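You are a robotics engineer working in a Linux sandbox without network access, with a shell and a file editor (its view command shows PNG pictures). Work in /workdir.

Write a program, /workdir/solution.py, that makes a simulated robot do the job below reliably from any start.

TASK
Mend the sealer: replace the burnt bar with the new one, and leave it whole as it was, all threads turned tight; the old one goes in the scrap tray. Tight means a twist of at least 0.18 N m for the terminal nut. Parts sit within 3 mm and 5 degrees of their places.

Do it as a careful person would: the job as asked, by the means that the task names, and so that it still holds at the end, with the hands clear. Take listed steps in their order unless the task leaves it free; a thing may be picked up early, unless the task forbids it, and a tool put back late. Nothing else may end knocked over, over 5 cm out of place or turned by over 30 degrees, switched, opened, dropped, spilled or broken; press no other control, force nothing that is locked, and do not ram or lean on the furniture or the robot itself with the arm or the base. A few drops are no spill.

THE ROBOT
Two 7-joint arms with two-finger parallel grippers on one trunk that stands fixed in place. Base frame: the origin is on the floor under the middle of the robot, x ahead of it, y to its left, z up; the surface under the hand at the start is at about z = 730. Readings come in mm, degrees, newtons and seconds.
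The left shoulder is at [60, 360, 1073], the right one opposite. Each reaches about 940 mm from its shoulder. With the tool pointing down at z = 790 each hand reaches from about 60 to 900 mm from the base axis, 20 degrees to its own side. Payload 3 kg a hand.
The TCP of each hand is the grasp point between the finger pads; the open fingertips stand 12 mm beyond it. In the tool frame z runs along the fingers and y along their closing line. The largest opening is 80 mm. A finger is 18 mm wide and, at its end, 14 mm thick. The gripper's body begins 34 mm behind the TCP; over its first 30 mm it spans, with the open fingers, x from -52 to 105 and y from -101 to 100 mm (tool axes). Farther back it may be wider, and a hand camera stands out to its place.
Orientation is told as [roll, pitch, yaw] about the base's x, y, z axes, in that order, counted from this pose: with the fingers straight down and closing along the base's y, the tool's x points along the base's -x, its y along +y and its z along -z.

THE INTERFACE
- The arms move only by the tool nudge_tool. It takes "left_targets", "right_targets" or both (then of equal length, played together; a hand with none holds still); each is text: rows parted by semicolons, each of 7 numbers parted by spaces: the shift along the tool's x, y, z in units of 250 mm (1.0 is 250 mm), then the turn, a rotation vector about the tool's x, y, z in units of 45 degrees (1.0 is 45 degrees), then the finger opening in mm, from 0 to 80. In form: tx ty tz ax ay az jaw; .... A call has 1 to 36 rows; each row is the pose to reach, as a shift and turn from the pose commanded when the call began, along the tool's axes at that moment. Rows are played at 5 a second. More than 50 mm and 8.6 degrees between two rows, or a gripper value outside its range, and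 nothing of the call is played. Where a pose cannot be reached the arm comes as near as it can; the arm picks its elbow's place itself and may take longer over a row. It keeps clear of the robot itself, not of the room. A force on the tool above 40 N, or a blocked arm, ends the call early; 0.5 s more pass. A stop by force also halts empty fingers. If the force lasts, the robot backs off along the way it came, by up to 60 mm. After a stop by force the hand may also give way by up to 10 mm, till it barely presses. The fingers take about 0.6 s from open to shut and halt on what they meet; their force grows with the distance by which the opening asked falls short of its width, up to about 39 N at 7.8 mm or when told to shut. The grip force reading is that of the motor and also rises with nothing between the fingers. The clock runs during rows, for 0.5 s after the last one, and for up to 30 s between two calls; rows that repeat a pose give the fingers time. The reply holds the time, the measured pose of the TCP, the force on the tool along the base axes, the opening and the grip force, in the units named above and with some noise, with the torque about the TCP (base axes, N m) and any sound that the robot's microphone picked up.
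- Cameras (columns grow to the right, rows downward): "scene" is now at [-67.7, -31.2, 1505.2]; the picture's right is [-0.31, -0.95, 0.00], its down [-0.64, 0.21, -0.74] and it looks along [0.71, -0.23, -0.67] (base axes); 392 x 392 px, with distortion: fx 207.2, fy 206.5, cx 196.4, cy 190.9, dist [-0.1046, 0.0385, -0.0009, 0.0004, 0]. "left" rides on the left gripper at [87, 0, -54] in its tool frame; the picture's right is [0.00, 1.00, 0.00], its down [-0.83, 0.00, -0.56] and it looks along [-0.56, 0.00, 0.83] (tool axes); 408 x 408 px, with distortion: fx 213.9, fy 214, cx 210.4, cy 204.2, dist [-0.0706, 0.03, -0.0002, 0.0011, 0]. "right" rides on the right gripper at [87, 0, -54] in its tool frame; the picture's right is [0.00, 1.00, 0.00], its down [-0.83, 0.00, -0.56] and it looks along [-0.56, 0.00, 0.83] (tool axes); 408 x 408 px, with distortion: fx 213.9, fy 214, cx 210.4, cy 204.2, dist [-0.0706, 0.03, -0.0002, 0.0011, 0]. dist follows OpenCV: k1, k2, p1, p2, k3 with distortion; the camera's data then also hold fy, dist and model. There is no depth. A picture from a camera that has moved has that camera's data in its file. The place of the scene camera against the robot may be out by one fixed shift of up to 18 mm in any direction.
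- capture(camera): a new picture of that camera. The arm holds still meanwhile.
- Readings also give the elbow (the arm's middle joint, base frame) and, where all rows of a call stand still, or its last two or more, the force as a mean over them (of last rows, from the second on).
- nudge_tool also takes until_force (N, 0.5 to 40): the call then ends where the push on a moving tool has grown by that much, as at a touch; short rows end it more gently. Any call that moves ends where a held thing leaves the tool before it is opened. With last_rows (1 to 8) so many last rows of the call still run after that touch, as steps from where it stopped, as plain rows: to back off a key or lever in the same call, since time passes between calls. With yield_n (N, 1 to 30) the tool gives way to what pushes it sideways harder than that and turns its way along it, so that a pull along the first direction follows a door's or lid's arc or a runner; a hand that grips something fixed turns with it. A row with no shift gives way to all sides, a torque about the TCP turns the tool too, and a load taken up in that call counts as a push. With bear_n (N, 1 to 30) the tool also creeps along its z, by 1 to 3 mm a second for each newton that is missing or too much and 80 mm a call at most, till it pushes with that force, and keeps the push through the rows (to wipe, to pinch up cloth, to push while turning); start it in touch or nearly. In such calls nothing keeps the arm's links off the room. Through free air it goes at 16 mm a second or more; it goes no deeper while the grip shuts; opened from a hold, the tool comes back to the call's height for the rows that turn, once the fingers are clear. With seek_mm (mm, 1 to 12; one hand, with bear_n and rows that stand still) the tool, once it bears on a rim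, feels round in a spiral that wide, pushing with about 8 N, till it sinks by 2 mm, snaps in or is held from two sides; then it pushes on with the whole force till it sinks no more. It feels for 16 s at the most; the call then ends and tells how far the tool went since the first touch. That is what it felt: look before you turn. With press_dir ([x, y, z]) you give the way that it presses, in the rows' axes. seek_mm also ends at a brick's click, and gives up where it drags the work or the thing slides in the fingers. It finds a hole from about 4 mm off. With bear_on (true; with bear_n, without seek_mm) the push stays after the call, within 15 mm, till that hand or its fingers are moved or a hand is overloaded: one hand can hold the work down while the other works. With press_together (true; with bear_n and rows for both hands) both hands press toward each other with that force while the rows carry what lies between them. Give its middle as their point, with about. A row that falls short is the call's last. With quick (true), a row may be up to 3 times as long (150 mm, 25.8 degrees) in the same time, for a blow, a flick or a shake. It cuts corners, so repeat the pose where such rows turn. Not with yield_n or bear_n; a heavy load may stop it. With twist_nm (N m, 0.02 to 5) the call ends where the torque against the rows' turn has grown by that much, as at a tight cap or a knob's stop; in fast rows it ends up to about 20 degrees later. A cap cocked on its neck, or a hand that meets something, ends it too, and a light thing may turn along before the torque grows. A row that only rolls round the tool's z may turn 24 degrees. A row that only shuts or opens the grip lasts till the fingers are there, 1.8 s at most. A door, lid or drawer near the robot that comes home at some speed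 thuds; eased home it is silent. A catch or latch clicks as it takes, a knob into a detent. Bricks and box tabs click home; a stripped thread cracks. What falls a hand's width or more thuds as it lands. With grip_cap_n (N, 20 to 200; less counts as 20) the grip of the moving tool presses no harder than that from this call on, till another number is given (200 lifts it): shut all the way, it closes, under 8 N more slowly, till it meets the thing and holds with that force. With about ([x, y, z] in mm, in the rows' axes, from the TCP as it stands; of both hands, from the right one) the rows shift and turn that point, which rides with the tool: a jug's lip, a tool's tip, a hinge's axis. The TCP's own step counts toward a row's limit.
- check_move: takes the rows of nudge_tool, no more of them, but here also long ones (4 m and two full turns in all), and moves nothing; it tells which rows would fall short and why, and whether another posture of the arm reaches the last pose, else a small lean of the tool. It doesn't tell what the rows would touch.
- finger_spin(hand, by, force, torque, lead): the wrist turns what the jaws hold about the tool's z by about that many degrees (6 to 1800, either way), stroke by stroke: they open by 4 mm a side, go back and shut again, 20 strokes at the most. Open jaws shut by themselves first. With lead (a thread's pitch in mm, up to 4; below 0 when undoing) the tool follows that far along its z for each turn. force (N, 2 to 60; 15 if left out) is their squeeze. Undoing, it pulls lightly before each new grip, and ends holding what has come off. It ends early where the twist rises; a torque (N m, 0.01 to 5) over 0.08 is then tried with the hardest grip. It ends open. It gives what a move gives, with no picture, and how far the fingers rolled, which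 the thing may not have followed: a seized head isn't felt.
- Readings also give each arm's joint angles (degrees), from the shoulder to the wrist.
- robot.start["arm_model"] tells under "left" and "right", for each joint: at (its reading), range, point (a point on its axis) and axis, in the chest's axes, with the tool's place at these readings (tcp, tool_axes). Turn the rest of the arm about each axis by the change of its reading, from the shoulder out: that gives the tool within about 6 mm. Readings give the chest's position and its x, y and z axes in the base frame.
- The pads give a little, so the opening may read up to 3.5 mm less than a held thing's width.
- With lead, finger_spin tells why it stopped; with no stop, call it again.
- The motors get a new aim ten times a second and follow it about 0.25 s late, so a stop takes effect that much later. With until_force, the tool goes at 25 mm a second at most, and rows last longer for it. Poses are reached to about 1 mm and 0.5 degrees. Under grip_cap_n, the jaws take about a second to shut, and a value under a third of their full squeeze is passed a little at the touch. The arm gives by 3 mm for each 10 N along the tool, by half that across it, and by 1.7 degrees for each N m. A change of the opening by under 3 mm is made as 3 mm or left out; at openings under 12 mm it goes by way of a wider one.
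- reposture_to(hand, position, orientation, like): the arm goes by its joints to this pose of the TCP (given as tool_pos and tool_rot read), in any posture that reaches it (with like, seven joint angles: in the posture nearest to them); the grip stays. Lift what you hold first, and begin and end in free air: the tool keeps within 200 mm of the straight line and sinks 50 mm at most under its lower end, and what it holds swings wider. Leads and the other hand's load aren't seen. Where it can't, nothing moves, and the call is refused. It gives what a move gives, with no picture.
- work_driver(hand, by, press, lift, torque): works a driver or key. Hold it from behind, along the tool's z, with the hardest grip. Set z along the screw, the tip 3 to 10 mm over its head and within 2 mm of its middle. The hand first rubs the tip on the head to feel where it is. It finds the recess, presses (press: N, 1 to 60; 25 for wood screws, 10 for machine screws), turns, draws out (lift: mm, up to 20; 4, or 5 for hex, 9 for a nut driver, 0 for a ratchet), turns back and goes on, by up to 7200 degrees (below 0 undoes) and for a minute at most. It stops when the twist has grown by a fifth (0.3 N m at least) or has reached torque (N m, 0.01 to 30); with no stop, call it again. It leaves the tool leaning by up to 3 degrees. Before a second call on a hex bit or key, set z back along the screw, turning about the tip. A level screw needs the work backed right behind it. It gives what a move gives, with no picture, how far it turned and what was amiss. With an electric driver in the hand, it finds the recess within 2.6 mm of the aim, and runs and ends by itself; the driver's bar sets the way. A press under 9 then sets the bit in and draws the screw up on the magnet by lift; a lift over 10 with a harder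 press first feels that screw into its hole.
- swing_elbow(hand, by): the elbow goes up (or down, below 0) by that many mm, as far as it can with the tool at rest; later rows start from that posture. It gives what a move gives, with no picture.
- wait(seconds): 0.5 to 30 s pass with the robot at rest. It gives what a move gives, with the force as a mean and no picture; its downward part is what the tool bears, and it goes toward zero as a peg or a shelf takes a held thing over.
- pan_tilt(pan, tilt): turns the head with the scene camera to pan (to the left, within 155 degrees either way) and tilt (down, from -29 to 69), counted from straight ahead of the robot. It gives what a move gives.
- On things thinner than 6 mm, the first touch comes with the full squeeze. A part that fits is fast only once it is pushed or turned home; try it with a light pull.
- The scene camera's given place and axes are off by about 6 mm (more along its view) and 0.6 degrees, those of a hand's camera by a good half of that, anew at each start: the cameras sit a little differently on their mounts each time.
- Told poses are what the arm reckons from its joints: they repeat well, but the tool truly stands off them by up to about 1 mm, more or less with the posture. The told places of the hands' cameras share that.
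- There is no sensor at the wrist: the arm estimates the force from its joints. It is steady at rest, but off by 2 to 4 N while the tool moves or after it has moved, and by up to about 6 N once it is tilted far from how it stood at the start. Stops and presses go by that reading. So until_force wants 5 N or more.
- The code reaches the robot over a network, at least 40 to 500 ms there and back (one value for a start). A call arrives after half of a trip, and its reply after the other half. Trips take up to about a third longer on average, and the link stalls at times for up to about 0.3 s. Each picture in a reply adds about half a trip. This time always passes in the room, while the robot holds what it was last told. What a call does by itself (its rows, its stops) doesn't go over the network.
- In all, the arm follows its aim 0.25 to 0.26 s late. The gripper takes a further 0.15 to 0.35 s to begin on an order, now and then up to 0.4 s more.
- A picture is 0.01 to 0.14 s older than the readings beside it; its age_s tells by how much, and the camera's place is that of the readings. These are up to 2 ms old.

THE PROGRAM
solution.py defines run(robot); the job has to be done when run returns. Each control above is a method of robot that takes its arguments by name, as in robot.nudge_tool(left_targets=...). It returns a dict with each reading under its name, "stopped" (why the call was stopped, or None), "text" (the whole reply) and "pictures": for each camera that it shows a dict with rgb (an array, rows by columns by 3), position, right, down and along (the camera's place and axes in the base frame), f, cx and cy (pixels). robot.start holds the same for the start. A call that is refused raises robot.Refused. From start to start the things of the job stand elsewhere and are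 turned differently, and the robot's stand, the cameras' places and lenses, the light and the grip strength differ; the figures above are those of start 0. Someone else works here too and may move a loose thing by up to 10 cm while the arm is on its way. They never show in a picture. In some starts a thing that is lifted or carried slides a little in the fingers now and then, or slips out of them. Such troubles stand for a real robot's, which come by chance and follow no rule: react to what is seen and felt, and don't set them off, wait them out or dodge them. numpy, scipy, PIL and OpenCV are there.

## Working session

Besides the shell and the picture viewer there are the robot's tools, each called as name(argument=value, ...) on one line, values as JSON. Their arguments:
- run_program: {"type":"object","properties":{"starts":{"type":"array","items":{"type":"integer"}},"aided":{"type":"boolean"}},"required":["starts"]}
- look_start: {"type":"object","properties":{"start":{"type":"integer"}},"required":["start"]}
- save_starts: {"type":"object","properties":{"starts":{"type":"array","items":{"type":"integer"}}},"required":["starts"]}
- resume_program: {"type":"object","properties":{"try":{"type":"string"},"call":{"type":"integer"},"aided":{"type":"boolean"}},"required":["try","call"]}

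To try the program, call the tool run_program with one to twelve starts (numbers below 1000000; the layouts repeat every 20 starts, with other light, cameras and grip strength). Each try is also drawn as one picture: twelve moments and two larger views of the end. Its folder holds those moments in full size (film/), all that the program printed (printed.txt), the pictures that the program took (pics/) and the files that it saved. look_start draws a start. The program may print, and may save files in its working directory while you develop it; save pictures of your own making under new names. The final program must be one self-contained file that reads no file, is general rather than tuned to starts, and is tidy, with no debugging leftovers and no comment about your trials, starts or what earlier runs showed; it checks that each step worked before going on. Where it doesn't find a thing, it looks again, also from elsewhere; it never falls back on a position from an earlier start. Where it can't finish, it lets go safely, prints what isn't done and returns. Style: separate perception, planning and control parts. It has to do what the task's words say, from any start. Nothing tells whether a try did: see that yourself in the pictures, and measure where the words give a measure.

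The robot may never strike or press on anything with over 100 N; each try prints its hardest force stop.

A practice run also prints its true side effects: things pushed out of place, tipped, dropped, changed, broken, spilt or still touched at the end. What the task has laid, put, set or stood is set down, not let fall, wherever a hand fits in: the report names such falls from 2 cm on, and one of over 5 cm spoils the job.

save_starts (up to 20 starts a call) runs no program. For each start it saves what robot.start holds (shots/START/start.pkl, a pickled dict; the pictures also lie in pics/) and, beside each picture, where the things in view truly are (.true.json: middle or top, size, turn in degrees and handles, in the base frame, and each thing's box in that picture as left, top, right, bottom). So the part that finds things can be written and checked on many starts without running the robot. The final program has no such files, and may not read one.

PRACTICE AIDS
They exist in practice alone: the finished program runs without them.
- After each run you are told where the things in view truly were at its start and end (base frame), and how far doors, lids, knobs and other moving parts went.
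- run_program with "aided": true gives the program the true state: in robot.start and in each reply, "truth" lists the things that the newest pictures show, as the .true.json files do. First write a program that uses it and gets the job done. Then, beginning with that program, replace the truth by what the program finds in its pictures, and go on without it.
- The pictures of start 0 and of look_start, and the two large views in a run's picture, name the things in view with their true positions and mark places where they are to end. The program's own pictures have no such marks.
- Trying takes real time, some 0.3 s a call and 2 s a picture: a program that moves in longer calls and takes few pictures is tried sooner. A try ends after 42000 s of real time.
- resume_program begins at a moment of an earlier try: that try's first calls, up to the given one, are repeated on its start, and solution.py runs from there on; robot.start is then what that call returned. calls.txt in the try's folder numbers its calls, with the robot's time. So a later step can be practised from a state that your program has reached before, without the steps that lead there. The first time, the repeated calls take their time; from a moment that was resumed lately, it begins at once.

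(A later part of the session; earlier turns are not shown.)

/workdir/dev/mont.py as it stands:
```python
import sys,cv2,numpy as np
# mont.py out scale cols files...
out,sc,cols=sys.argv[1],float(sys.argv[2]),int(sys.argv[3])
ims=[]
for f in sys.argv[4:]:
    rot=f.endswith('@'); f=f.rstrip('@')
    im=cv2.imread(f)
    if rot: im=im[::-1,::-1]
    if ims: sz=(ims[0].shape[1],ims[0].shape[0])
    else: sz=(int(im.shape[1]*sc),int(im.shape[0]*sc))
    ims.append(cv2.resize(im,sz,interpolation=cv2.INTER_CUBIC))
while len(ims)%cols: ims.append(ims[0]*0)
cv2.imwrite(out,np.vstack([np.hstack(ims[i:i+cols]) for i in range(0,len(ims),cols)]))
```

run_program(starts=[4,5,6,7,8,9,10,11,12,13,15,17], aided=true)

```text
start 4: the program ran to its end; ended at 63 s after 53 calls; force stops 0; side effects: none; picture: runs/012_start4/film.png
truly, at the start (base frame, mm): new bar middle [528.0, -97.0, 747.0], turned -89.0 degrees; terminal nut middle [688.0, -95.0, 811.0], turned -90.0 degrees; terminal nut middle [688.0, -295.0, 811.0], turned -90.0 degrees; burnt bar middle [688.0, -195.0, 799.0], turned -90.0 degrees; sealer scrap top [531.0, -404.0, 734.0], turned -73.0 degrees; sealer press arm middle [688.0, -398.0, 987.0], turned to 100.0 degrees (shut 0.0, open 100.0); filling funnel middle [708.0, 140.0, 782.0], turned -90.0 degrees; bar rest middle [528.0, -97.0, 736.0], turned -89.0 degrees; scrap tray middle [531.0, -404.0, 741.0], turned -73.0 degrees; funnel rest middle [708.0, 140.0, 745.0], turned -90.0 degrees; thumb nut middle [568.0, 170.0, 737.0], turned -90.0 degrees; bag sealer middle [685.0, -231.0, 788.0], turned -90.0 degrees; sealer leaflet middle [902.0, -194.0, 863.0], turned -93.0 degrees; filling stand base middle [688.0, 300.0,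 819.0], turned -90.0 degrees; ring arm middle [553.0, 298.0, 738.0], turned 0.0 degrees
truly, at the end (base frame, mm): new bar middle [528.0, -97.0, 747.0], turned -89.0 degrees; terminal nut middle [688.0, -95.0, 811.0], turned -90.0 degrees; terminal nut middle [688.0, -295.0, 811.0], turned -90.0 degrees; burnt bar middle [688.0, -195.0, 799.0], turned -90.0 degrees; sealer scrap top [531.0, -404.0, 734.0], turned -73.0 degrees; bar rest middle [528.0, -97.0, 736.0], turned -89.0 degrees; bag sealer middle [685.0, -231.0, 788.0], turned -90.0 degrees; thumb nut middle [568.0, 170.0, 737.0], turned -90.0 degrees; filling funnel middle [708.0, 140.0, 782.0], turned -90.0 degrees; scrap tray middle [531.0, -404.0, 741.0], turned -73.0 degrees; funnel rest middle [708.0, 140.0, 745.0], turned -90.0 degrees; sealer press arm middle [688.0, -398.0, 987.0], turned to 100.0 degrees (shut 0.0, open 100.0); spacer sleeve middle [633.0, 425.0, 797.0], turned -90.0 degrees; ring arm middle [553.0, 298.0, 738.0], turned 0.0 degrees; sealer leaflet middle [902.0, -194.0, 863.0], turned -93.0 degrees; bag spout middle [578.0, 495.0, 763.0], turned -90.0 degrees
truly, parts that move: sealer press arm turns from 0 (shut) to 100 (open) degrees: 100 at the start, 100 to 100 on the way, 100 at the end
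bar [528.0, -97.0, 747.0] -89.0 ([528.0, -97.0, 747.0], -89.0)
grip t 31.2 p [528.6, -111.5, 755.9] r [0.1, 0.1, 90.8] F [1.6, 2.3, 0.2] T [-0.27, 0.11, 0.15] w 23.3 37.1 
   23.3  
   23.3 (array([-0., 15., -9.]), -89.0, 0) 
   23.3  
   23.3 (array([-0., 15., -9.]), -89.0, 0) 
   23.3  
   23.3 (array([ 0., 15., -9.]), -89.0, 0) 
bar [528.0, -97.0, 747.0] -89.0 ([528.0, -97.0, 747.0], -89.0)
grip t 49.8 p [528.1, -111.7, 755.1] r [0.0, 0.1, 90.9] F [-0.6, -0.7, 3.5] T [-0.29, 0.24, -0.12] w 23.3 37.2 
   23.3  
   23.3 (array([-0., 14., -8.]), -89.0, 0) 
   23.3  
   23.3 (array([ 0., 15., -8.]), -89.0, 0) 
   23.3  
   23.3 (array([ 0., 14., -8.]), -89.0, 0)

start 5: the program ran to its end; ended at 59 s after 49 calls; force stops 0; side effects: none; picture: runs/012_start5/film.png
truly, at the start (base frame, mm): new bar middle [477.0, -87.0, 747.0], turned -88.0 degrees; terminal nut middle [688.0, -45.0, 811.0], turned -90.0 degrees; terminal nut middle [688.0, -245.0, 811.0], turned -90.0 degrees; burnt bar middle [688.0, -145.0, 799.0], turned -90.0 degrees; sealer scrap top [561.0, -301.0, 734.0], turned -87.0 degrees; sealer press arm middle [688.0, -348.0, 987.0], turned to 100.0 degrees (shut 0.0, open 100.0); scrap tray middle [561.0, -301.0, 741.0], turned -87.0 degrees; filling funnel middle [708.0, 190.0, 782.0], turned -90.0 degrees; thumb nut middle [568.0, 220.0, 737.0], turned -90.0 degrees; funnel rest middle [708.0, 190.0, 745.0], turned -90.0 degrees; bag sealer middle [685.0, -181.0, 788.0], turned -90.0 degrees; bar rest middle [477.0, -87.0, 736.0], turned -88.0 degrees; filling stand base middle [688.0, 350.0, 819.0], turned -90.0 degrees; ring arm middle [553.0, 348.0, 738.0], turned 0.0 degrees; sealer leaflet middle [871.0, -281.0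, 863.0], turned -87.0 degrees
truly, at the end (base frame, mm): new bar middle [568.0, -131.0, 752.0], turned -80.0 degrees; terminal nut middle [688.0, -45.0, 811.0], turned -90.0 degrees; terminal nut middle [688.0, -245.0, 811.0], turned -90.0 degrees; burnt bar middle [688.0, -145.0, 799.0], turned -90.0 degrees; sealer scrap top [561.0, -301.0, 734.0], turned -87.0 degrees; bar rest middle [477.0, -87.0, 736.0], turned -88.0 degrees; scrap tray middle [561.0, -301.0, 741.0], turned -87.0 degrees; bag sealer middle [685.0, -181.0, 788.0], turned -90.0 degrees; thumb nut middle [568.0, 220.0, 737.0], turned -90.0 degrees; ring arm middle [553.0, 348.0, 738.0], turned 0.0 degrees; filling funnel middle [708.0, 190.0, 782.0], turned -90.0 degrees; funnel rest middle [708.0, 190.0, 745.0], turned -90.0 degrees; spacer sleeve middle [633.0, 475.0, 797.0], turned -90.0 degrees; bag spout middle [578.0, 545.0, 763.0], turned -90.0 degrees; sealer leaflet middle [871.0, -281.0, 863.0], turned -87.0 degrees; filling stand base middle [688.0, 350.0, 819.0], turned -90.0 degrees
truly, parts that move: sealer press arm turns from 0 (shut) to 100 (open) degrees: 100 at the start, 100 to 100 on the way, 100 at the end
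bar [477.0, -87.0, 747.0] -88.0 ([477.0, -87.0, 747.0], -88.0)
grip t 32.0 p [477.7, -101.7, 755.2] r [0.0, 0.0, 91.9] F [0.1, 0.5, -1.1] T [-0.12, 0.04, 0.04] w 23.5 35.2 
   23.5  
   23.5 (array([-0., 15., -9.]), -88.0, 0) 
   23.5  
   23.5 (array([ -1.,  15., -12.]), -88.0, 3) 
   23.5  
   23.5 (array([ -0.,  15., -12.]), -88.0, 3) 
bar [477.0, -87.0, 747.0] -88.0 ([477.0, -87.0, 747.0], -88.0)
grip t 51.9 p [477.7, -101.8, 755.4] r [0.1, 0.1, 91.9] F [-0.7, -0.5, 2.7] T [-0.37, 0.08, 0.0] w 23.5 35.5 
   23.5  
   23.5 (array([-0., 15., -9.]), -88.0, 0) 
   0.0  stopped in row 3 (right hand): the held thing left the tool; the commanded pose is now the measured one
   0.0 (array([140.,  27., -85.]), -80.0, 9) 
   0.0  
   0.0 (array([ 90., -29., -16.]), -80.0, 8)

start 6: the program ran to its end; ended at 58 s after 53 calls; force stops 0; side effects: none; picture: runs/012_start6/film.png
truly, at the start (base frame, mm): new bar middle [515.0, -61.0, 747.0], turned -75.0 degrees; terminal nut middle [688.0, -45.0, 811.0], turned -90.0 degrees; terminal nut middle [688.0, -245.0, 811.0], turned -90.0 degrees; burnt bar middle [688.0, -145.0, 799.0], turned -90.0 degrees; sealer scrap top [529.0, -365.0, 734.0], turned -99.0 degrees; sealer press arm middle [688.0, -348.0, 987.0], turned to 100.0 degrees (shut 0.0, open 100.0); scrap tray middle [529.0, -365.0, 741.0], turned -99.0 degrees; bag sealer middle [685.0, -181.0, 788.0], turned -90.0 degrees; bar rest middle [515.0, -61.0, 736.0], turned -75.0 degrees; filling funnel middle [708.0, 190.0, 782.0], turned -90.0 degrees; thumb nut middle [568.0, 220.0, 737.0], turned -90.0 degrees
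truly, at the end (base frame, mm): new bar middle [515.0, -61.0, 747.0], turned -75.0 degrees; terminal nut middle [688.0, -45.0, 811.0], turned -90.0 degrees; terminal nut middle [688.0, -245.0, 811.0], turned -90.0 degrees; burnt bar middle [688.0, -145.0, 799.0], turned -90.0 degrees; sealer scrap top [529.0, -365.0, 734.0], turned -99.0 degrees; bar rest middle [514.0, -61.0, 736.0], turned -76.0 degrees; bag sealer middle [685.0, -181.0, 788.0], turned -90.0 degrees; scrap tray middle [529.0, -365.0, 741.0], turned -99.0 degrees; thumb nut middle [568.0, 220.0, 737.0], turned -90.0 degrees; filling funnel middle [708.0, 190.0, 782.0], turned -90.0 degrees; sealer press arm middle [688.0, -348.0, 987.0], turned to 100.0 degrees (shut 0.0, open 100.0); funnel rest middle [708.0, 190.0, 745.0], turned -90.0 degrees; ring arm middle [553.0, 347.0, 738.0], turned 0.0 degrees; spacer sleeve middle [633.0, 475.0, 797.0], turned -90.0 degrees; sealer leaflet middle [917.0, -159.0, 863.0], turned -91.0 degrees; bag spout middle [578.0, 545.0, 763.0], turned -90.0 degrees
truly, parts that move: sealer press arm turns from 0 (shut) to 100 (open) degrees: 100 at the start, 100 to 100 on the way, 100 at the end
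bar [515.0, -61.0, 747.0] -75.0 ([515.0, -61.0, 747.0], -75.0)
grip t 28.6 p [519.4, -75.0, 755.9] r [0.0, 0.2, 105.2] F [0.2, 1.3, 1.3] T [-0.2, -0.16, -0.04] w 23.3 40.8 
   23.3  
   23.3 (array([-4., 14., -9.]), -75.0, 0) 
   23.3  
   23.3 (array([ -4.,  15., -12.]), -75.0, 2) 
   23.3  
   23.3 (array([ -4.,  15., -11.]), -75.0, 2) 
bar [515.0, -61.0, 747.0] -75.0 ([515.0, -61.0, 747.0], -75.0)
grip t 46.4 p [518.7, -75.3, 755.6] r [-0.2, 0.2, 105.0] F [0.2, 1.0, 0.5] T [-0.12, -0.08, -0.03] w 23.3 41.4 
   23.3  
   23.3 (array([-4., 14., -9.]), -75.0, 0) 
   23.3  
   23.3 (array([-4., 14., -8.]), -75.0, 0) 
   23.3  
   23.3 (array([-5., 15., -8.]), -75.0, 0)

start 7: the program ran to its end; ended at 69 s after 53 calls; force stops 0; side effects: none; picture: runs/012_start7/film.png
truly, at the start (base frame, mm): new bar middle [526.0, -67.0, 747.0], turned -122.0 degrees; terminal nut middle [688.0, -45.0, 811.0], turned -90.0 degrees; terminal nut middle [688.0, -245.0, 811.0], turned -90.0 degrees; burnt bar middle [688.0, -145.0, 799.0], turned -90.0 degrees; sealer scrap top [519.0, -356.0, 734.0], turned -103.0 degrees; sealer press arm middle [688.0, -348.0, 987.0], turned to 100.0 degrees (shut 0.0, open 100.0); bar rest middle [526.0, -67.0, 736.0], turned -122.0 degrees; thumb nut middle [568.0, 220.0, 737.0], turned -90.0 degrees; filling funnel middle [708.0, 190.0, 782.0], turned -90.0 degrees; scrap tray middle [519.0, -356.0, 741.0], turned -103.0 degrees; funnel rest middle [708.0, 190.0, 745.0], turned -90.0 degrees; bag sealer middle [685.0, -181.0, 788.0], turned -90.0 degrees; ring arm middle [553.0, 348.0, 738.0], turned 0.0 degrees; filling stand base middle [688.0, 350.0, 819.0], turned -90.0 degrees
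truly, at the end (base frame, mm): new bar middle [528.0, -68.0, 747.0], turned -122.0 degrees; terminal nut middle [688.0, -45.0, 811.0], turned -90.0 degrees; terminal nut middle [688.0, -245.0, 811.0], turned -90.0 degrees; burnt bar middle [688.0, -145.0, 799.0], turned -90.0 degrees; sealer scrap top [519.0, -356.0, 734.0], turned -103.0 degrees; bar rest middle [528.0, -68.0, 736.0], turned -122.0 degrees; bag sealer middle [685.0, -181.0, 788.0], turned -90.0 degrees; scrap tray middle [519.0, -356.0, 741.0], turned -103.0 degrees; thumb nut middle [568.0, 220.0, 737.0], turned -90.0 degrees; sealer press arm middle [688.0, -348.0, 987.0], turned to 100.0 degrees (shut 0.0, open 100.0); filling funnel middle [708.0, 190.0, 782.0], turned -90.0 degrees; funnel rest middle [708.0, 190.0, 745.0], turned -90.0 degrees; ring arm middle [553.0, 348.0, 738.0], turned 0.0 degrees; spacer sleeve middle [633.0, 475.0, 797.0], turned -90.0 degrees; sealer leaflet middle [903.0, -138.0, 863.0], turned -83.0 degrees; bag spout middle [578.0, 545.0, 763.0], turned -90.0 degrees
truly, parts that move: sealer press arm turns from 0 (shut) to 100 (open) degrees: 100 at the start, 100 to 100 on the way, 100 at the end
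bar [526.0, -67.0, 747.0] -122.0 ([526.0, -67.0, 747.0], -122.0)
grip t 34.5 p [517.7, -79.8, 755.3] r [0.0, 0.3, 57.8] F [0.5, 0.2, -1.7] T [-0.1, 0.11, 0.03] w 23.5 31.8 
   23.5  
   23.5 (array([ 9., 13., -8.]), -122.0, 0) 
   23.5  
   23.5 (array([ 9., 12., -8.]), -122.0, 0) 
   23.5  
   23.5 (array([ 9., 12., -9.]), -122.0, 0) 
bar [527.0, -67.0, 747.0] -122.0 ([527.0, -67.0, 747.0], -122.0)
grip t 55.6 p [519.0, -79.6, 755.7] r [0.1, -0.2, 57.8] F [1.2, 1.6, -4.0] T [-0.09, 0.2, -0.14] w 23.5 32.0 
   23.5  
   23.5 (array([ 9., 13., -9.]), -122.0, 0) 
   23.5  
   23.5 (array([ 9., 13., -9.]), -122.0, 0) 
   23.5  
   23.5 (array([ 9., 12., -9.]), -122.0, 0)

start 8: the program ran to its end; ended at 68 s after 53 calls; force stops 0; side effects: none; picture: runs/012_start8/film.png
truly, at the start (base frame, mm): new bar middle [477.0, -137.0, 747.0], turned -86.0 degrees; terminal nut middle [688.0, -45.0, 811.0], turned -90.0 degrees; terminal nut middle [688.0, -245.0, 811.0], turned -90.0 degrees; burnt bar middle [688.0, -145.0, 799.0], turned -90.0 degrees; sealer scrap top [566.0, -352.0, 734.0], turned -93.0 degrees; sealer press arm middle [688.0, -348.0, 987.0], turned to 100.0 degrees (shut 0.0, open 100.0); scrap tray middle [566.0, -352.0, 741.0], turned -93.0 degrees; filling funnel middle [708.0, 190.0, 782.0], turned -90.0 degrees; thumb nut middle [568.0, 220.0, 737.0], turned -90.0 degrees; funnel rest middle [708.0, 190.0, 745.0], turned -90.0 degrees; bag sealer middle [685.0, -181.0, 788.0], turned -90.0 degrees; bar rest middle [477.0, -137.0, 736.0], turned -86.0 degrees
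truly, at the end (base frame, mm): new bar middle [478.0, -137.0, 747.0], turned -86.0 degrees; terminal nut middle [688.0, -45.0, 811.0], turned -90.0 degrees; terminal nut middle [688.0, -245.0, 811.0], turned -90.0 degrees; burnt bar middle [688.0, -145.0, 799.0], turned -90.0 degrees; sealer scrap top [566.0, -352.0, 734.0], turned -93.0 degrees; bar rest middle [478.0, -137.0, 736.0], turned -86.0 degrees; bag sealer middle [685.0, -181.0, 788.0], turned -90.0 degrees; scrap tray middle [566.0, -352.0, 741.0], turned -93.0 degrees; sealer press arm middle [688.0, -348.0, 987.0], turned to 100.0 degrees (shut 0.0, open 100.0); ring arm middle [553.0, 348.0, 738.0], turned 0.0 degrees; spacer sleeve middle [633.0, 475.0, 797.0], turned -90.0 degrees; thumb nut middle [568.0, 220.0, 737.0], turned -90.0 degrees; bag spout middle [578.0, 545.0, 763.0], turned -90.0 degrees; filling funnel middle [708.0, 190.0, 782.0], turned -90.0 degrees; funnel rest middle [708.0, 190.0, 745.0], turned -90.0 degrees; filling stand base middle [688.0, 350.0, 819.0], turned -90.0 degrees
truly, parts that move: sealer press arm turns from 0 (shut) to 100 (open) degrees: 100 at the start, 100 to 100 on the way, 100 at the end
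bar [477.0, -137.0, 747.0] -86.0 ([477.0, -137.0, 747.0], -86.0)
grip t 34.6 p [478.3, -151.3, 755.7] r [0.1, 0.2, 94.1] F [0.6, 0.5, 2.9] T [0.07, 0.29, 0.18] w 23.4 33.4 
   23.4  
   23.4 (array([-1., 15., -8.]), -86.0, 0) 
   23.4  
   23.4 (array([-0., 15., -8.]), -86.0, 0) 
   23.4  
   23.4 (array([-1., 15., -8.]), -86.0, 0) 
bar [478.0, -137.0, 747.0] -86.0 ([478.0, -137.0, 747.0], -86.0)
grip t 54.7 p [479.5, -152.1, 755.3] r [0.0, 0.0, 94.1] F [1.2, 1.2, 1.0] T [-0.16, 0.23, -0.02] w 23.4 33.0 
   23.4  
   23.4 (array([-1., 15., -8.]), -86.0, 0) 
   23.4  
   23.4 (array([-0., 16., -8.]), -86.0, 0) 
   23.4  
   23.4 (array([-1., 16., -8.]), -86.0, 0)

start 9: the program ran to its end; ended at 74 s after 53 calls; force stops 0; side effects: none; picture: runs/012_start9/film.png
truly, at the start (base frame, mm): new bar middle [459.0, -40.0, 747.0], turned -102.0 degrees; terminal nut middle [638.0, -45.0, 811.0], turned -90.0 degrees; terminal nut middle [638.0, -245.0, 811.0], turned -90.0 degrees; burnt bar middle [638.0, -145.0, 799.0], turned -90.0 degrees; sealer scrap top [475.0, -350.0, 734.0], turned -71.0 degrees; sealer press arm middle [638.0, -348.0, 987.0], turned to 100.0 degrees (shut 0.0, open 100.0); scrap tray middle [475.0, -350.0, 741.0], turned -71.0 degrees; filling funnel middle [658.0, 190.0, 782.0], turned -90.0 degrees; thumb nut middle [518.0, 220.0, 737.0], turned -90.0 degrees; funnel rest middle [658.0, 190.0, 745.0], turned -90.0 degrees; bar rest middle [459.0, -40.0, 736.0], turned -102.0 degrees; bag sealer middle [635.0, -181.0, 788.0], turned -90.0 degrees; ring arm middle [503.0, 348.0, 738.0], turned 0.0 degrees; filling stand base middle [638.0, 350.0, 819.0], turned -90.0 degrees; sealer leaflet middle [825.0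, -136.0, 863.0], turned -82.0 degrees
truly, at the end (base frame, mm): new bar middle [458.0, -39.0, 747.0], turned -102.0 degrees; terminal nut middle [638.0, -45.0, 811.0], turned -90.0 degrees; terminal nut middle [638.0, -245.0, 811.0], turned -90.0 degrees; burnt bar middle [638.0, -145.0, 799.0], turned -90.0 degrees; sealer scrap top [475.0, -350.0, 734.0], turned -71.0 degrees; bar rest middle [459.0, -40.0, 736.0], turned -102.0 degrees; bag sealer middle [635.0, -181.0, 788.0], turned -90.0 degrees; thumb nut middle [518.0, 220.0, 737.0], turned -90.0 degrees; scrap tray middle [475.0, -350.0, 741.0], turned -71.0 degrees; filling funnel middle [658.0, 190.0, 782.0], turned -90.0 degrees; funnel rest middle [658.0, 190.0, 745.0], turned -90.0 degrees; ring arm middle [503.0, 348.0, 738.0], turned 0.0 degrees; spacer sleeve middle [583.0, 475.0, 797.0], turned -90.0 degrees; sealer press arm middle [638.0, -348.0, 987.0], turned to 100.0 degrees (shut 0.0, open 100.0); sealer leaflet middle [825.0, -136.0, 863.0], turned -82.0 degrees; bag spout middle [528.0, 545.0, 763.0], turned -90.0 degrees
truly, parts that move: sealer press arm turns from 0 (shut) to 100 (open) degrees: 100 at the start, 100 to 100 on the way, 100 at the end
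bar [459.0, -40.0, 747.0] -102.0 ([459.0, -40.0, 747.0], -102.0)
grip t 36.1 p [456.1, -55.4, 756.0] r [-0.1, -0.2, 78.1] F [-0.7, -0.1, 3.7] T [-0.05, -0.07, 0.1] w 23.4 34.6 
   23.4  
   23.4 (array([ 2., 15., -9.]), -102.0, 0) 
   23.4  
   23.4 (array([ 3., 16., -9.]), -102.0, 0) 
   23.4  
   23.4 (array([ 3., 15., -9.]), -102.0, 0) 
bar [459.0, -39.0, 747.0] -102.0 ([459.0, -39.0, 747.0], -102.0)
grip t 58.6 p [455.9, -53.9, 755.5] r [0.2, 0.0, 78.0] F [-0.8, 1.5, 0.5] T [-0.05, -0.12, 0.07] w 23.4 35.1 
   23.4  
   23.4 (array([ 2., 15., -9.]), -102.0, 0) 
   23.4  
   23.4 (array([ 2., 14., -9.]), -102.0, 0) 
   23.4  
   23.4 (array([ 2., 14., -9.]), -102.0, 0)

start 10: the program ran to its end; ended at 31 s after 19 calls; force stops 0; side effects: none; picture: runs/012_start10/film.png
truly, at the start (base frame, mm): new bar middle [547.0, -1.0, 747.0], turned -91.0 degrees; terminal nut middle [688.0, -45.0, 811.0], turned -90.0 degrees; terminal nut middle [688.0, -245.0, 811.0], turned -90.0 degrees; burnt bar middle [688.0, -145.0, 799.0], turned -90.0 degrees; sealer scrap top [497.0, -306.0, 734.0], turned -100.0 degrees; sealer press arm middle [688.0, -348.0, 987.0], turned to 100.0 degrees (shut 0.0, open 100.0); bar rest middle [547.0, -1.0, 736.0], turned -91.0 degrees; scrap tray middle [497.0, -306.0, 741.0], turned -100.0 degrees; thumb nut middle [568.0, 220.0, 737.0], turned -90.0 degrees; filling funnel middle [708.0, 190.0, 782.0], turned -90.0 degrees; bag sealer middle [685.0, -181.0, 788.0], turned -90.0 degrees; funnel rest middle [708.0, 190.0, 745.0], turned -90.0 degrees; ring arm middle [553.0, 347.0, 738.0], turned 0.0 degrees; sealer leaflet middle [855.0, -247.0, 863.0], turned -89.0 degrees
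truly, at the end (base frame, mm): new bar middle [547.0, -1.0, 747.0], turned -91.0 degrees; terminal nut middle [688.0, -45.0, 811.0], turned -90.0 degrees; terminal nut middle [688.0, -245.0, 811.0], turned -90.0 degrees; burnt bar middle [688.0, -145.0, 799.0], turned -90.0 degrees; sealer scrap top [497.0, -306.0, 734.0], turned -100.0 degrees; bag sealer middle [685.0, -181.0, 788.0], turned -90.0 degrees; bar rest middle [547.0, -1.0, 736.0], turned -91.0 degrees; sealer press arm middle [688.0, -348.0, 987.0], turned to 100.0 degrees (shut 0.0, open 100.0); scrap tray middle [497.0, -306.0, 741.0], turned -100.0 degrees; sealer leaflet middle [855.0, -247.0, 863.0], turned -89.0 degrees; ring arm middle [553.0, 347.0, 738.0], turned 0.0 degrees; filling funnel middle [708.0, 190.0, 782.0], turned -90.0 degrees; spacer sleeve middle [633.0, 475.0, 797.0], turned -90.0 degrees; thumb nut middle [568.0, 220.0, 737.0], turned -90.0 degrees; funnel rest middle [708.0, 190.0, 745.0], turned -90.0 degrees; bag spout middle [578.0, 545.0, 763.0], turned -90.0 degrees
truly, parts that move: sealer press arm turns from 0 (shut) to 100 (open) degrees: 100 at the start, 100 to 100 on the way, 100 at the end
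near

start 11: the program ran to its end; ended at 58 s after 53 calls; force stops 0; side effects: none; picture: runs/012_start11/film.png
truly, at the start (base frame, mm): new bar middle [529.0, -27.0, 747.0], turned -72.0 degrees; terminal nut middle [688.0, -45.0, 811.0], turned -90.0 degrees; terminal nut middle [688.0, -245.0, 811.0], turned -90.0 degrees; burnt bar middle [688.0, -145.0, 799.0], turned -90.0 degrees; sealer scrap top [556.0, -322.0, 734.0], turned -96.0 degrees; sealer press arm middle [688.0, -348.0, 987.0], turned to 100.0 degrees (shut 0.0, open 100.0); scrap tray middle [556.0, -322.0, 741.0], turned -96.0 degrees; bar rest middle [529.0, -27.0, 736.0], turned -72.0 degrees; thumb nut middle [568.0, 220.0, 737.0], turned -90.0 degrees; filling funnel middle [708.0, 190.0, 782.0], turned -90.0 degrees; bag sealer middle [685.0, -181.0, 788.0], turned -90.0 degrees; funnel rest middle [708.0, 190.0, 745.0], turned -90.0 degrees; ring arm middle [553.0, 348.0, 738.0], turned 0.0 degrees
truly, at the end (base frame, mm): new bar middle [530.0, -27.0, 747.0], turned -72.0 degrees; terminal nut middle [688.0, -45.0, 811.0], turned -90.0 degrees; terminal nut middle [688.0, -245.0, 811.0], turned -90.0 degrees; burnt bar middle [688.0, -145.0, 799.0], turned -90.0 degrees; sealer scrap top [556.0, -322.0, 734.0], turned -96.0 degrees; bar rest middle [529.0, -27.0, 736.0], turned -72.0 degrees; bag sealer middle [685.0, -181.0, 788.0], turned -90.0 degrees; thumb nut middle [568.0, 220.0, 737.0], turned -90.0 degrees; filling funnel middle [708.0, 190.0, 782.0], turned -90.0 degrees; scrap tray middle [556.0, -322.0, 741.0], turned -96.0 degrees; funnel rest middle [708.0, 190.0, 745.0], turned -90.0 degrees; sealer press arm middle [688.0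, -348.0, 987.0], turned to 100.0 degrees (shut 0.0, open 100.0); ring arm middle [553.0, 348.0, 738.0], turned 0.0 degrees; spacer sleeve middle [633.0, 475.0, 797.0], turned -90.0 degrees; sealer leaflet middle [854.0, -258.0, 863.0], turned -89.0 degrees; bag spout middle [578.0, 545.0, 763.0], turned -90.0 degrees
truly, parts that move: sealer press arm turns from 0 (shut) to 100 (open) degrees: 100 at the start, 100 to 100 on the way, 100 at the end
bar [529.0, -27.0, 747.0] -72.0 ([529.0, -27.0, 747.0], -72.0)
grip t 28.8 p [534.0, -40.7, 756.0] r [0.2, 0.0, 107.8] F [0.1, 2.0, -0.4] T [-0.13, -0.12, 0.03] w 23.4 32.4 
   23.4  
   23.4 (array([-4., 13., -8.]), -72.0, 0) 
   23.4  
   23.4 (array([-5., 14., -9.]), -72.0, 0) 
   23.4  
   23.4 (array([-4., 14., -9.]), -72.0, 0) 
bar [529.0, -27.0, 747.0] -72.0 ([529.0, -27.0, 747.0], -72.0)
grip t 46.6 p [533.7, -41.4, 755.2] r [0.1, 0.0, 107.9] F [-0.9, 0.4, -1.0] T [0.01, -0.01, -0.05] w 23.4 32.9 
   23.4  
   23.4 (array([-5., 14., -8.]), -72.0, 0) 
   23.4  
   23.4 (array([-4., 14., -8.]), -72.0, 0) 
   23.4  
   23.4 (array([-4., 14., -9.]), -72.0, 0)

start 12: the program ran to its end; ended at 64 s after 53 calls; force stops 0; side effects: none; picture: runs/012_start12/film.png
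truly, at the start (base frame, mm): new bar middle [458.0, -85.0, 747.0], turned -80.0 degrees; terminal nut middle [638.0, -95.0, 811.0], turned -90.0 degrees; terminal nut middle [638.0, -295.0, 811.0], turned -90.0 degrees; burnt bar middle [638.0, -195.0, 799.0], turned -90.0 degrees; sealer scrap top [486.0, -381.0, 734.0], turned -86.0 degrees; sealer press arm middle [638.0, -398.0, 987.0], turned to 100.0 degrees (shut 0.0, open 100.0); filling funnel middle [658.0, 140.0, 782.0], turned -90.0 degrees; scrap tray middle [486.0, -381.0, 741.0], turned -86.0 degrees; bar rest middle [458.0, -85.0, 736.0], turned -80.0 degrees; thumb nut middle [518.0, 170.0, 737.0], turned -90.0 degrees; funnel rest middle [658.0, 140.0, 745.0], turned -90.0 degrees; sealer leaflet middle [800.0, -152.0, 863.0], turned -92.0 degrees; bag sealer middle [635.0, -231.0, 788.0], turned -90.0 degrees; ring arm middle [503.0, 298.0, 738.0], turned 0.0 degrees; filling stand base middle [638.0, 300.0, 819.0], turned -90.0 degrees
truly, at the end (base frame, mm): new bar middle [458.0, -84.0, 747.0], turned -80.0 degrees; terminal nut middle [638.0, -95.0, 811.0], turned -90.0 degrees; terminal nut middle [638.0, -295.0, 811.0], turned -90.0 degrees; burnt bar middle [638.0, -195.0, 799.0], turned -90.0 degrees; sealer scrap top [486.0, -381.0, 734.0], turned -86.0 degrees; bar rest middle [458.0, -84.0, 736.0], turned -80.0 degrees; bag sealer middle [635.0, -231.0, 788.0], turned -90.0 degrees; thumb nut middle [518.0, 170.0, 737.0], turned -90.0 degrees; scrap tray middle [486.0, -381.0, 741.0], turned -86.0 degrees; filling funnel middle [658.0, 140.0, 782.0], turned -90.0 degrees; funnel rest middle [658.0, 140.0, 745.0], turned -90.0 degrees; sealer leaflet middle [800.0, -152.0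, 863.0], turned -92.0 degrees; spacer sleeve middle [583.0, 425.0, 797.0], turned -90.0 degrees; ring arm middle [503.0, 298.0, 738.0], turned 0.0 degrees; bag spout middle [528.0, 495.0, 763.0], turned -90.0 degrees; sealer press arm middle [638.0, -398.0, 987.0], turned to 100.0 degrees (shut 0.0, open 100.0)
truly, parts that move: sealer press arm turns from 0 (shut) to 100 (open) degrees: 100 at the start, 100 to 100 on the way, 100 at the end
bar [458.0, -85.0, 747.0] -80.0 ([458.0, -85.0, 747.0], -80.0)
grip t 31.6 p [461.0, -99.3, 755.5] r [0.0, 0.1, 99.9] F [1.2, -0.9, -0.6] T [-0.11, 0.08, -0.11] w 23.4 32.3 
   23.4  
   23.4 (array([-3., 14., -8.]), -80.0, 0) 
   23.4  
   23.4 (array([-3., 16., -8.]), -80.0, 0) 
   23.4  
   23.4 (array([-2., 14., -9.]), -80.0, 0) 
bar [458.0, -84.0, 747.0] -80.0 ([458.0, -84.0, 747.0], -80.0)
grip t 51.8 p [460.8, -98.9, 755.4] r [0.0, 0.1, 99.9] F [0.9, 0.4, 1.1] T [0.07, 0.21, 0.02] w 23.4 31.8 
   23.4  
   23.4 (array([-2., 15., -9.]), -80.0, 0) 
   23.4  
   23.4 (array([-2., 15., -8.]), -80.0, 0) 
   23.4  
   23.4 (array([-3., 15., -9.]), -80.0, 0)

start 13: the program ran to its end; ended at 64 s after 53 calls; force stops 0; side effects: none; picture: runs/012_start13/film.png
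truly, at the start (base frame, mm): new bar middle [467.0, -150.0, 747.0], turned -99.0 degrees; terminal nut middle [688.0, -45.0, 811.0], turned -90.0 degrees; terminal nut middle [688.0, -245.0, 811.0], turned -90.0 degrees; burnt bar middle [688.0, -145.0, 799.0], turned -90.0 degrees; sealer scrap top [564.0, -293.0, 734.0], turned -93.0 degrees; sealer press arm middle [688.0, -348.0, 987.0], turned to 100.0 degrees (shut 0.0, open 100.0); thumb nut middle [568.0, 220.0, 737.0], turned -90.0 degrees; filling funnel middle [708.0, 190.0, 782.0], turned -90.0 degrees; funnel rest middle [708.0, 190.0, 745.0], turned -90.0 degrees; bar rest middle [467.0, -150.0, 736.0], turned -99.0 degrees; scrap tray middle [564.0, -293.0, 741.0], turned -93.0 degrees; ring arm middle [553.0, 348.0, 738.0], turned 0.0 degrees; bag sealer middle [685.0, -181.0, 788.0], turned -90.0 degrees; filling stand base middle [688.0, 350.0, 819.0], turned -90.0 degrees
truly, at the end (base frame, mm): new bar middle [466.0, -148.0, 747.0], turned -99.0 degrees; terminal nut middle [688.0, -45.0, 811.0], turned -90.0 degrees; terminal nut middle [688.0, -245.0, 811.0], turned -90.0 degrees; burnt bar middle [688.0, -145.0, 799.0], turned -90.0 degrees; sealer scrap top [564.0, -293.0, 734.0], turned -93.0 degrees; bar rest middle [467.0, -150.0, 736.0], turned -99.0 degrees; scrap tray middle [564.0, -293.0, 741.0], turned -93.0 degrees; bag sealer middle [685.0, -181.0, 788.0], turned -90.0 degrees; sealer press arm middle [688.0, -348.0, 987.0], turned to 100.0 degrees (shut 0.0, open 100.0); ring arm middle [553.0, 348.0, 738.0], turned 0.0 degrees; spacer sleeve middle [633.0, 475.0, 797.0], turned -90.0 degrees; thumb nut middle [568.0, 220.0, 737.0], turned -90.0 degrees; sealer leaflet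 middle [866.0, -167.0, 863.0], turned -91.0 degrees; bag spout middle [578.0, 545.0, 763.0], turned -90.0 degrees; filling stand base middle [688.0, 350.0, 819.0], turned -90.0 degrees; filling funnel middle [708.0, 190.0, 782.0], turned -90.0 degrees
truly, parts that move: sealer press arm turns from 0 (shut) to 100 (open) degrees: 100 at the start, 100 to 100 on the way, 100 at the end
bar [467.0, -150.0, 747.0] -99.0 ([467.0, -150.0, 747.0], -99.0)
grip t 31.2 p [464.5, -165.1, 755.7] r [0.2, 0.1, 81.0] F [0.6, -0.9, 0.3] T [-0.04, 0.09, 0.04] w 23.4 39.0 
   23.4  
   23.4 (array([ 2., 15., -9.]), -99.0, 0) 
   23.4  
   23.4 (array([ 2., 15., -8.]), -99.0, 0) 
   23.4  
   23.4 (array([ 2., 15., -9.]), -99.0, 0) 
bar [466.0, -149.0, 747.0] -99.0 ([466.0, -149.0, 747.0], -99.0)
grip t 51.0 p [463.9, -164.2, 755.1] r [0.1, 0.0, 81.0] F [1.0, -3.2, 0.6] T [0.13, -0.08, 0.06] w 23.4 39.2 
   23.4  
   23.4 (array([ 2., 15., -8.]), -99.0, 0) 
   23.4  
   23.4 (array([  2.,  14., -11.]), -99.0, 2) 
   23.4  
   23.4 (array([  2.,  15., -12.]), -99.0, 2)

start 15: the program ran to its end; ended at 65 s after 53 calls; force stops 0; side effects: none; picture: runs/012_start15/film.png
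truly, at the start (base frame, mm): new bar middle [520.0, -55.0, 747.0], turned -78.0 degrees; terminal nut middle [688.0, -45.0, 811.0], turned -90.0 degrees; terminal nut middle [688.0, -245.0, 811.0], turned -90.0 degrees; burnt bar middle [688.0, -145.0, 799.0], turned -90.0 degrees; sealer scrap top [558.0, -359.0, 734.0], turned -82.0 degrees; sealer press arm middle [688.0, -348.0, 987.0], turned to 100.0 degrees (shut 0.0, open 100.0); scrap tray middle [558.0, -359.0, 741.0], turned -82.0 degrees; bar rest middle [520.0, -55.0, 736.0], turned -78.0 degrees; thumb nut middle [568.0, 220.0, 737.0], turned -90.0 degrees; filling funnel middle [708.0, 190.0, 782.0], turned -90.0 degrees; funnel rest middle [708.0, 190.0, 745.0], turned -90.0 degrees; ring arm middle [553.0, 348.0, 738.0], turned 0.0 degrees; bag sealer middle [685.0, -181.0, 788.0], turned -90.0 degrees; filling stand base middle [688.0, 350.0, 819.0], turned -90.0 degrees
truly, at the end (base frame, mm): new bar middle [520.0, -55.0, 747.0], turned -78.0 degrees; terminal nut middle [688.0, -45.0, 811.0], turned -90.0 degrees; terminal nut middle [688.0, -245.0, 811.0], turned -90.0 degrees; burnt bar middle [688.0, -145.0, 799.0], turned -90.0 degrees; sealer scrap top [558.0, -359.0, 734.0], turned -82.0 degrees; bar rest middle [520.0, -55.0, 736.0], turned -78.0 degrees; bag sealer middle [685.0, -181.0, 788.0], turned -90.0 degrees; scrap tray middle [558.0, -359.0, 741.0], turned -82.0 degrees; thumb nut middle [568.0, 220.0, 737.0], turned -90.0 degrees; filling funnel middle [708.0, 190.0, 782.0], turned -90.0 degrees; funnel rest middle [708.0, 190.0, 745.0], turned -90.0 degrees; sealer press arm middle [688.0, -348.0, 987.0], turned to 100.0 degrees (shut 0.0, open 100.0); ring arm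 middle [553.0, 348.0, 738.0], turned 0.0 degrees; spacer sleeve middle [633.0, 475.0, 797.0], turned -90.0 degrees; sealer leaflet middle [883.0, -231.0, 863.0], turned -80.0 degrees; bag spout middle [578.0, 545.0, 763.0], turned -90.0 degrees
truly, parts that move: sealer press arm turns from 0 (shut) to 100 (open) degrees: 100 at the start, 100 to 100 on the way, 100 at the end
bar [520.0, -55.0, 747.0] -78.0 ([520.0, -55.0, 747.0], -78.0)
grip t 31.4 p [523.1, -69.0, 756.2] r [-0.2, -0.2, 101.9] F [0.3, -1.1, -0.8] T [0.27, -0.03, 0.13] w 23.4 39.4 
   23.4  
   23.4 (array([-3., 14., -9.]), -78.0, 0) 
   23.4  
   23.4 (array([-3., 15., -9.]), -78.0, 0) 
   23.4  
   23.4 (array([-3., 15., -9.]), -78.0, 0) 
bar [520.0, -55.0, 747.0] -78.0 ([520.0, -55.0, 747.0], -78.0)
grip t 51.6 p [523.1, -70.0, 755.4] r [0.0, -0.1, 101.9] F [0.2, -0.9, -0.6] T [0.16, -0.08, 0.2] w 23.4 38.9 
   23.4  
   23.4 (array([-3., 15., -8.]), -78.0, 0) 
   23.4  
   23.4 (array([-3., 15., -8.]), -78.0, 0) 
   23.4  
   23.4 (array([-3., 14., -8.]), -78.0, 0)

start 17: the program ran to its end; ended at 56 s after 49 calls; force stops 0; side effects: none; picture: runs/012_start17/film.png
truly, at the start (base frame, mm): new bar middle [541.0, -56.0, 747.0], turned -89.0 degrees; terminal nut middle [688.0, -95.0, 811.0], turned -90.0 degrees; terminal nut middle [688.0, -295.0, 811.0], turned -90.0 degrees; burnt bar middle [688.0, -195.0, 799.0], turned -90.0 degrees; sealer scrap top [517.0, -352.0, 734.0], turned -80.0 degrees; sealer press arm middle [688.0, -398.0, 987.0], turned to 100.0 degrees (shut 0.0, open 100.0); scrap tray middle [517.0, -352.0, 741.0], turned -80.0 degrees; bag sealer middle [685.0, -231.0, 788.0], turned -90.0 degrees; bar rest middle [541.0,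 -56.0, 736.0], turned -89.0 degrees; thumb nut middle [568.0, 170.0, 737.0], turned -90.0 degrees; sealer leaflet middle [875.0, -282.0, 863.0], turned -100.0 degrees; filling funnel middle [708.0, 140.0, 782.0], turned -90.0 degrees
truly, at the end (base frame, mm): new bar middle [540.0, -57.0, 747.0], turned -87.0 degrees; terminal nut middle [688.0, -95.0, 811.0], turned -90.0 degrees; terminal nut middle [688.0, -295.0, 811.0], turned -90.0 degrees; burnt bar middle [688.0, -195.0, 799.0], turned -90.0 degrees; sealer scrap top [517.0, -352.0, 734.0], turned -80.0 degrees; bar rest middle [541.0, -56.0, 736.0], turned -89.0 degrees; bag sealer middle [685.0, -231.0, 788.0], turned -90.0 degrees; thumb nut middle [568.0, 170.0, 737.0], turned -90.0 degrees; filling funnel middle [708.0, 140.0, 782.0], turned -90.0 degrees; funnel rest middle [708.0, 140.0, 745.0], turned -90.0 degrees; scrap tray middle [517.0, -352.0, 741.0], turned -80.0 degrees; spacer sleeve middle [633.0, 425.0, 797.0], turned -90.0 degrees; ring arm middle [553.0, 298.0, 738.0], turned 0.0 degrees; bag spout middle [578.0, 495.0, 763.0], turned -90.0 degrees; sealer leaflet middle [875.0, -282.0, 863.0], turned -100.0 degrees; filling stand base middle [688.0, 300.0, 819.0], turned -90.0 degrees
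truly, parts that move: sealer press arm turns from 0 (shut) to 100 (open) degrees: 100 at the start, 100 to 100 on the way, 100 at the end
bar [541.0, -56.0, 747.0] -89.0 ([541.0, -56.0, 747.0], -89.0)
grip t 30.4 p [541.7, -70.6, 755.5] r [-0.1, -0.2, 91.1] F [0.9, -1.8, 1.2] T [0.15, 0.0, 0.06] w 23.5 32.7 
   23.5  
   23.5 (array([-0., 15., -8.]), -89.0, 0) 
   23.5  
   23.5 (array([-0., 15., -8.]), -89.0, 0) 
   23.5  
   23.2 (array([ -0.,  15., -12.]), -89.0, 2) 
bar [541.0, -56.0, 747.0] -89.0 ([541.0, -56.0, 747.0], -89.0)
grip t 49.1 p [541.3, -71.2, 755.5] r [0.2, 0.3, 91.0] F [1.5, -0.6, 1.2] T [0.02, 0.17, 0.1] w 23.5 33.1 
   24.1  
   0.0 (array([ -0.,  14., -38.]), -87.0, 0) stopped in row 1 (right hand): the held thing left the tool; the commanded pose is now the measured one
   0.0  
   0.0 (array([ 59.,  74., -90.]), -87.0, 0) 
   0.0  
   0.0 (array([ -1.,  14., -20.]), -87.0, 0)
```

```bash
cd /workdir; python3 dev/mont.py v/a.png 1.0 4 $(for s in 4 5 6 7 8 9 10 11 12 13 15 17; do echo runs/012_start$s/survey.png@; done)
```

```text
(no output)
```

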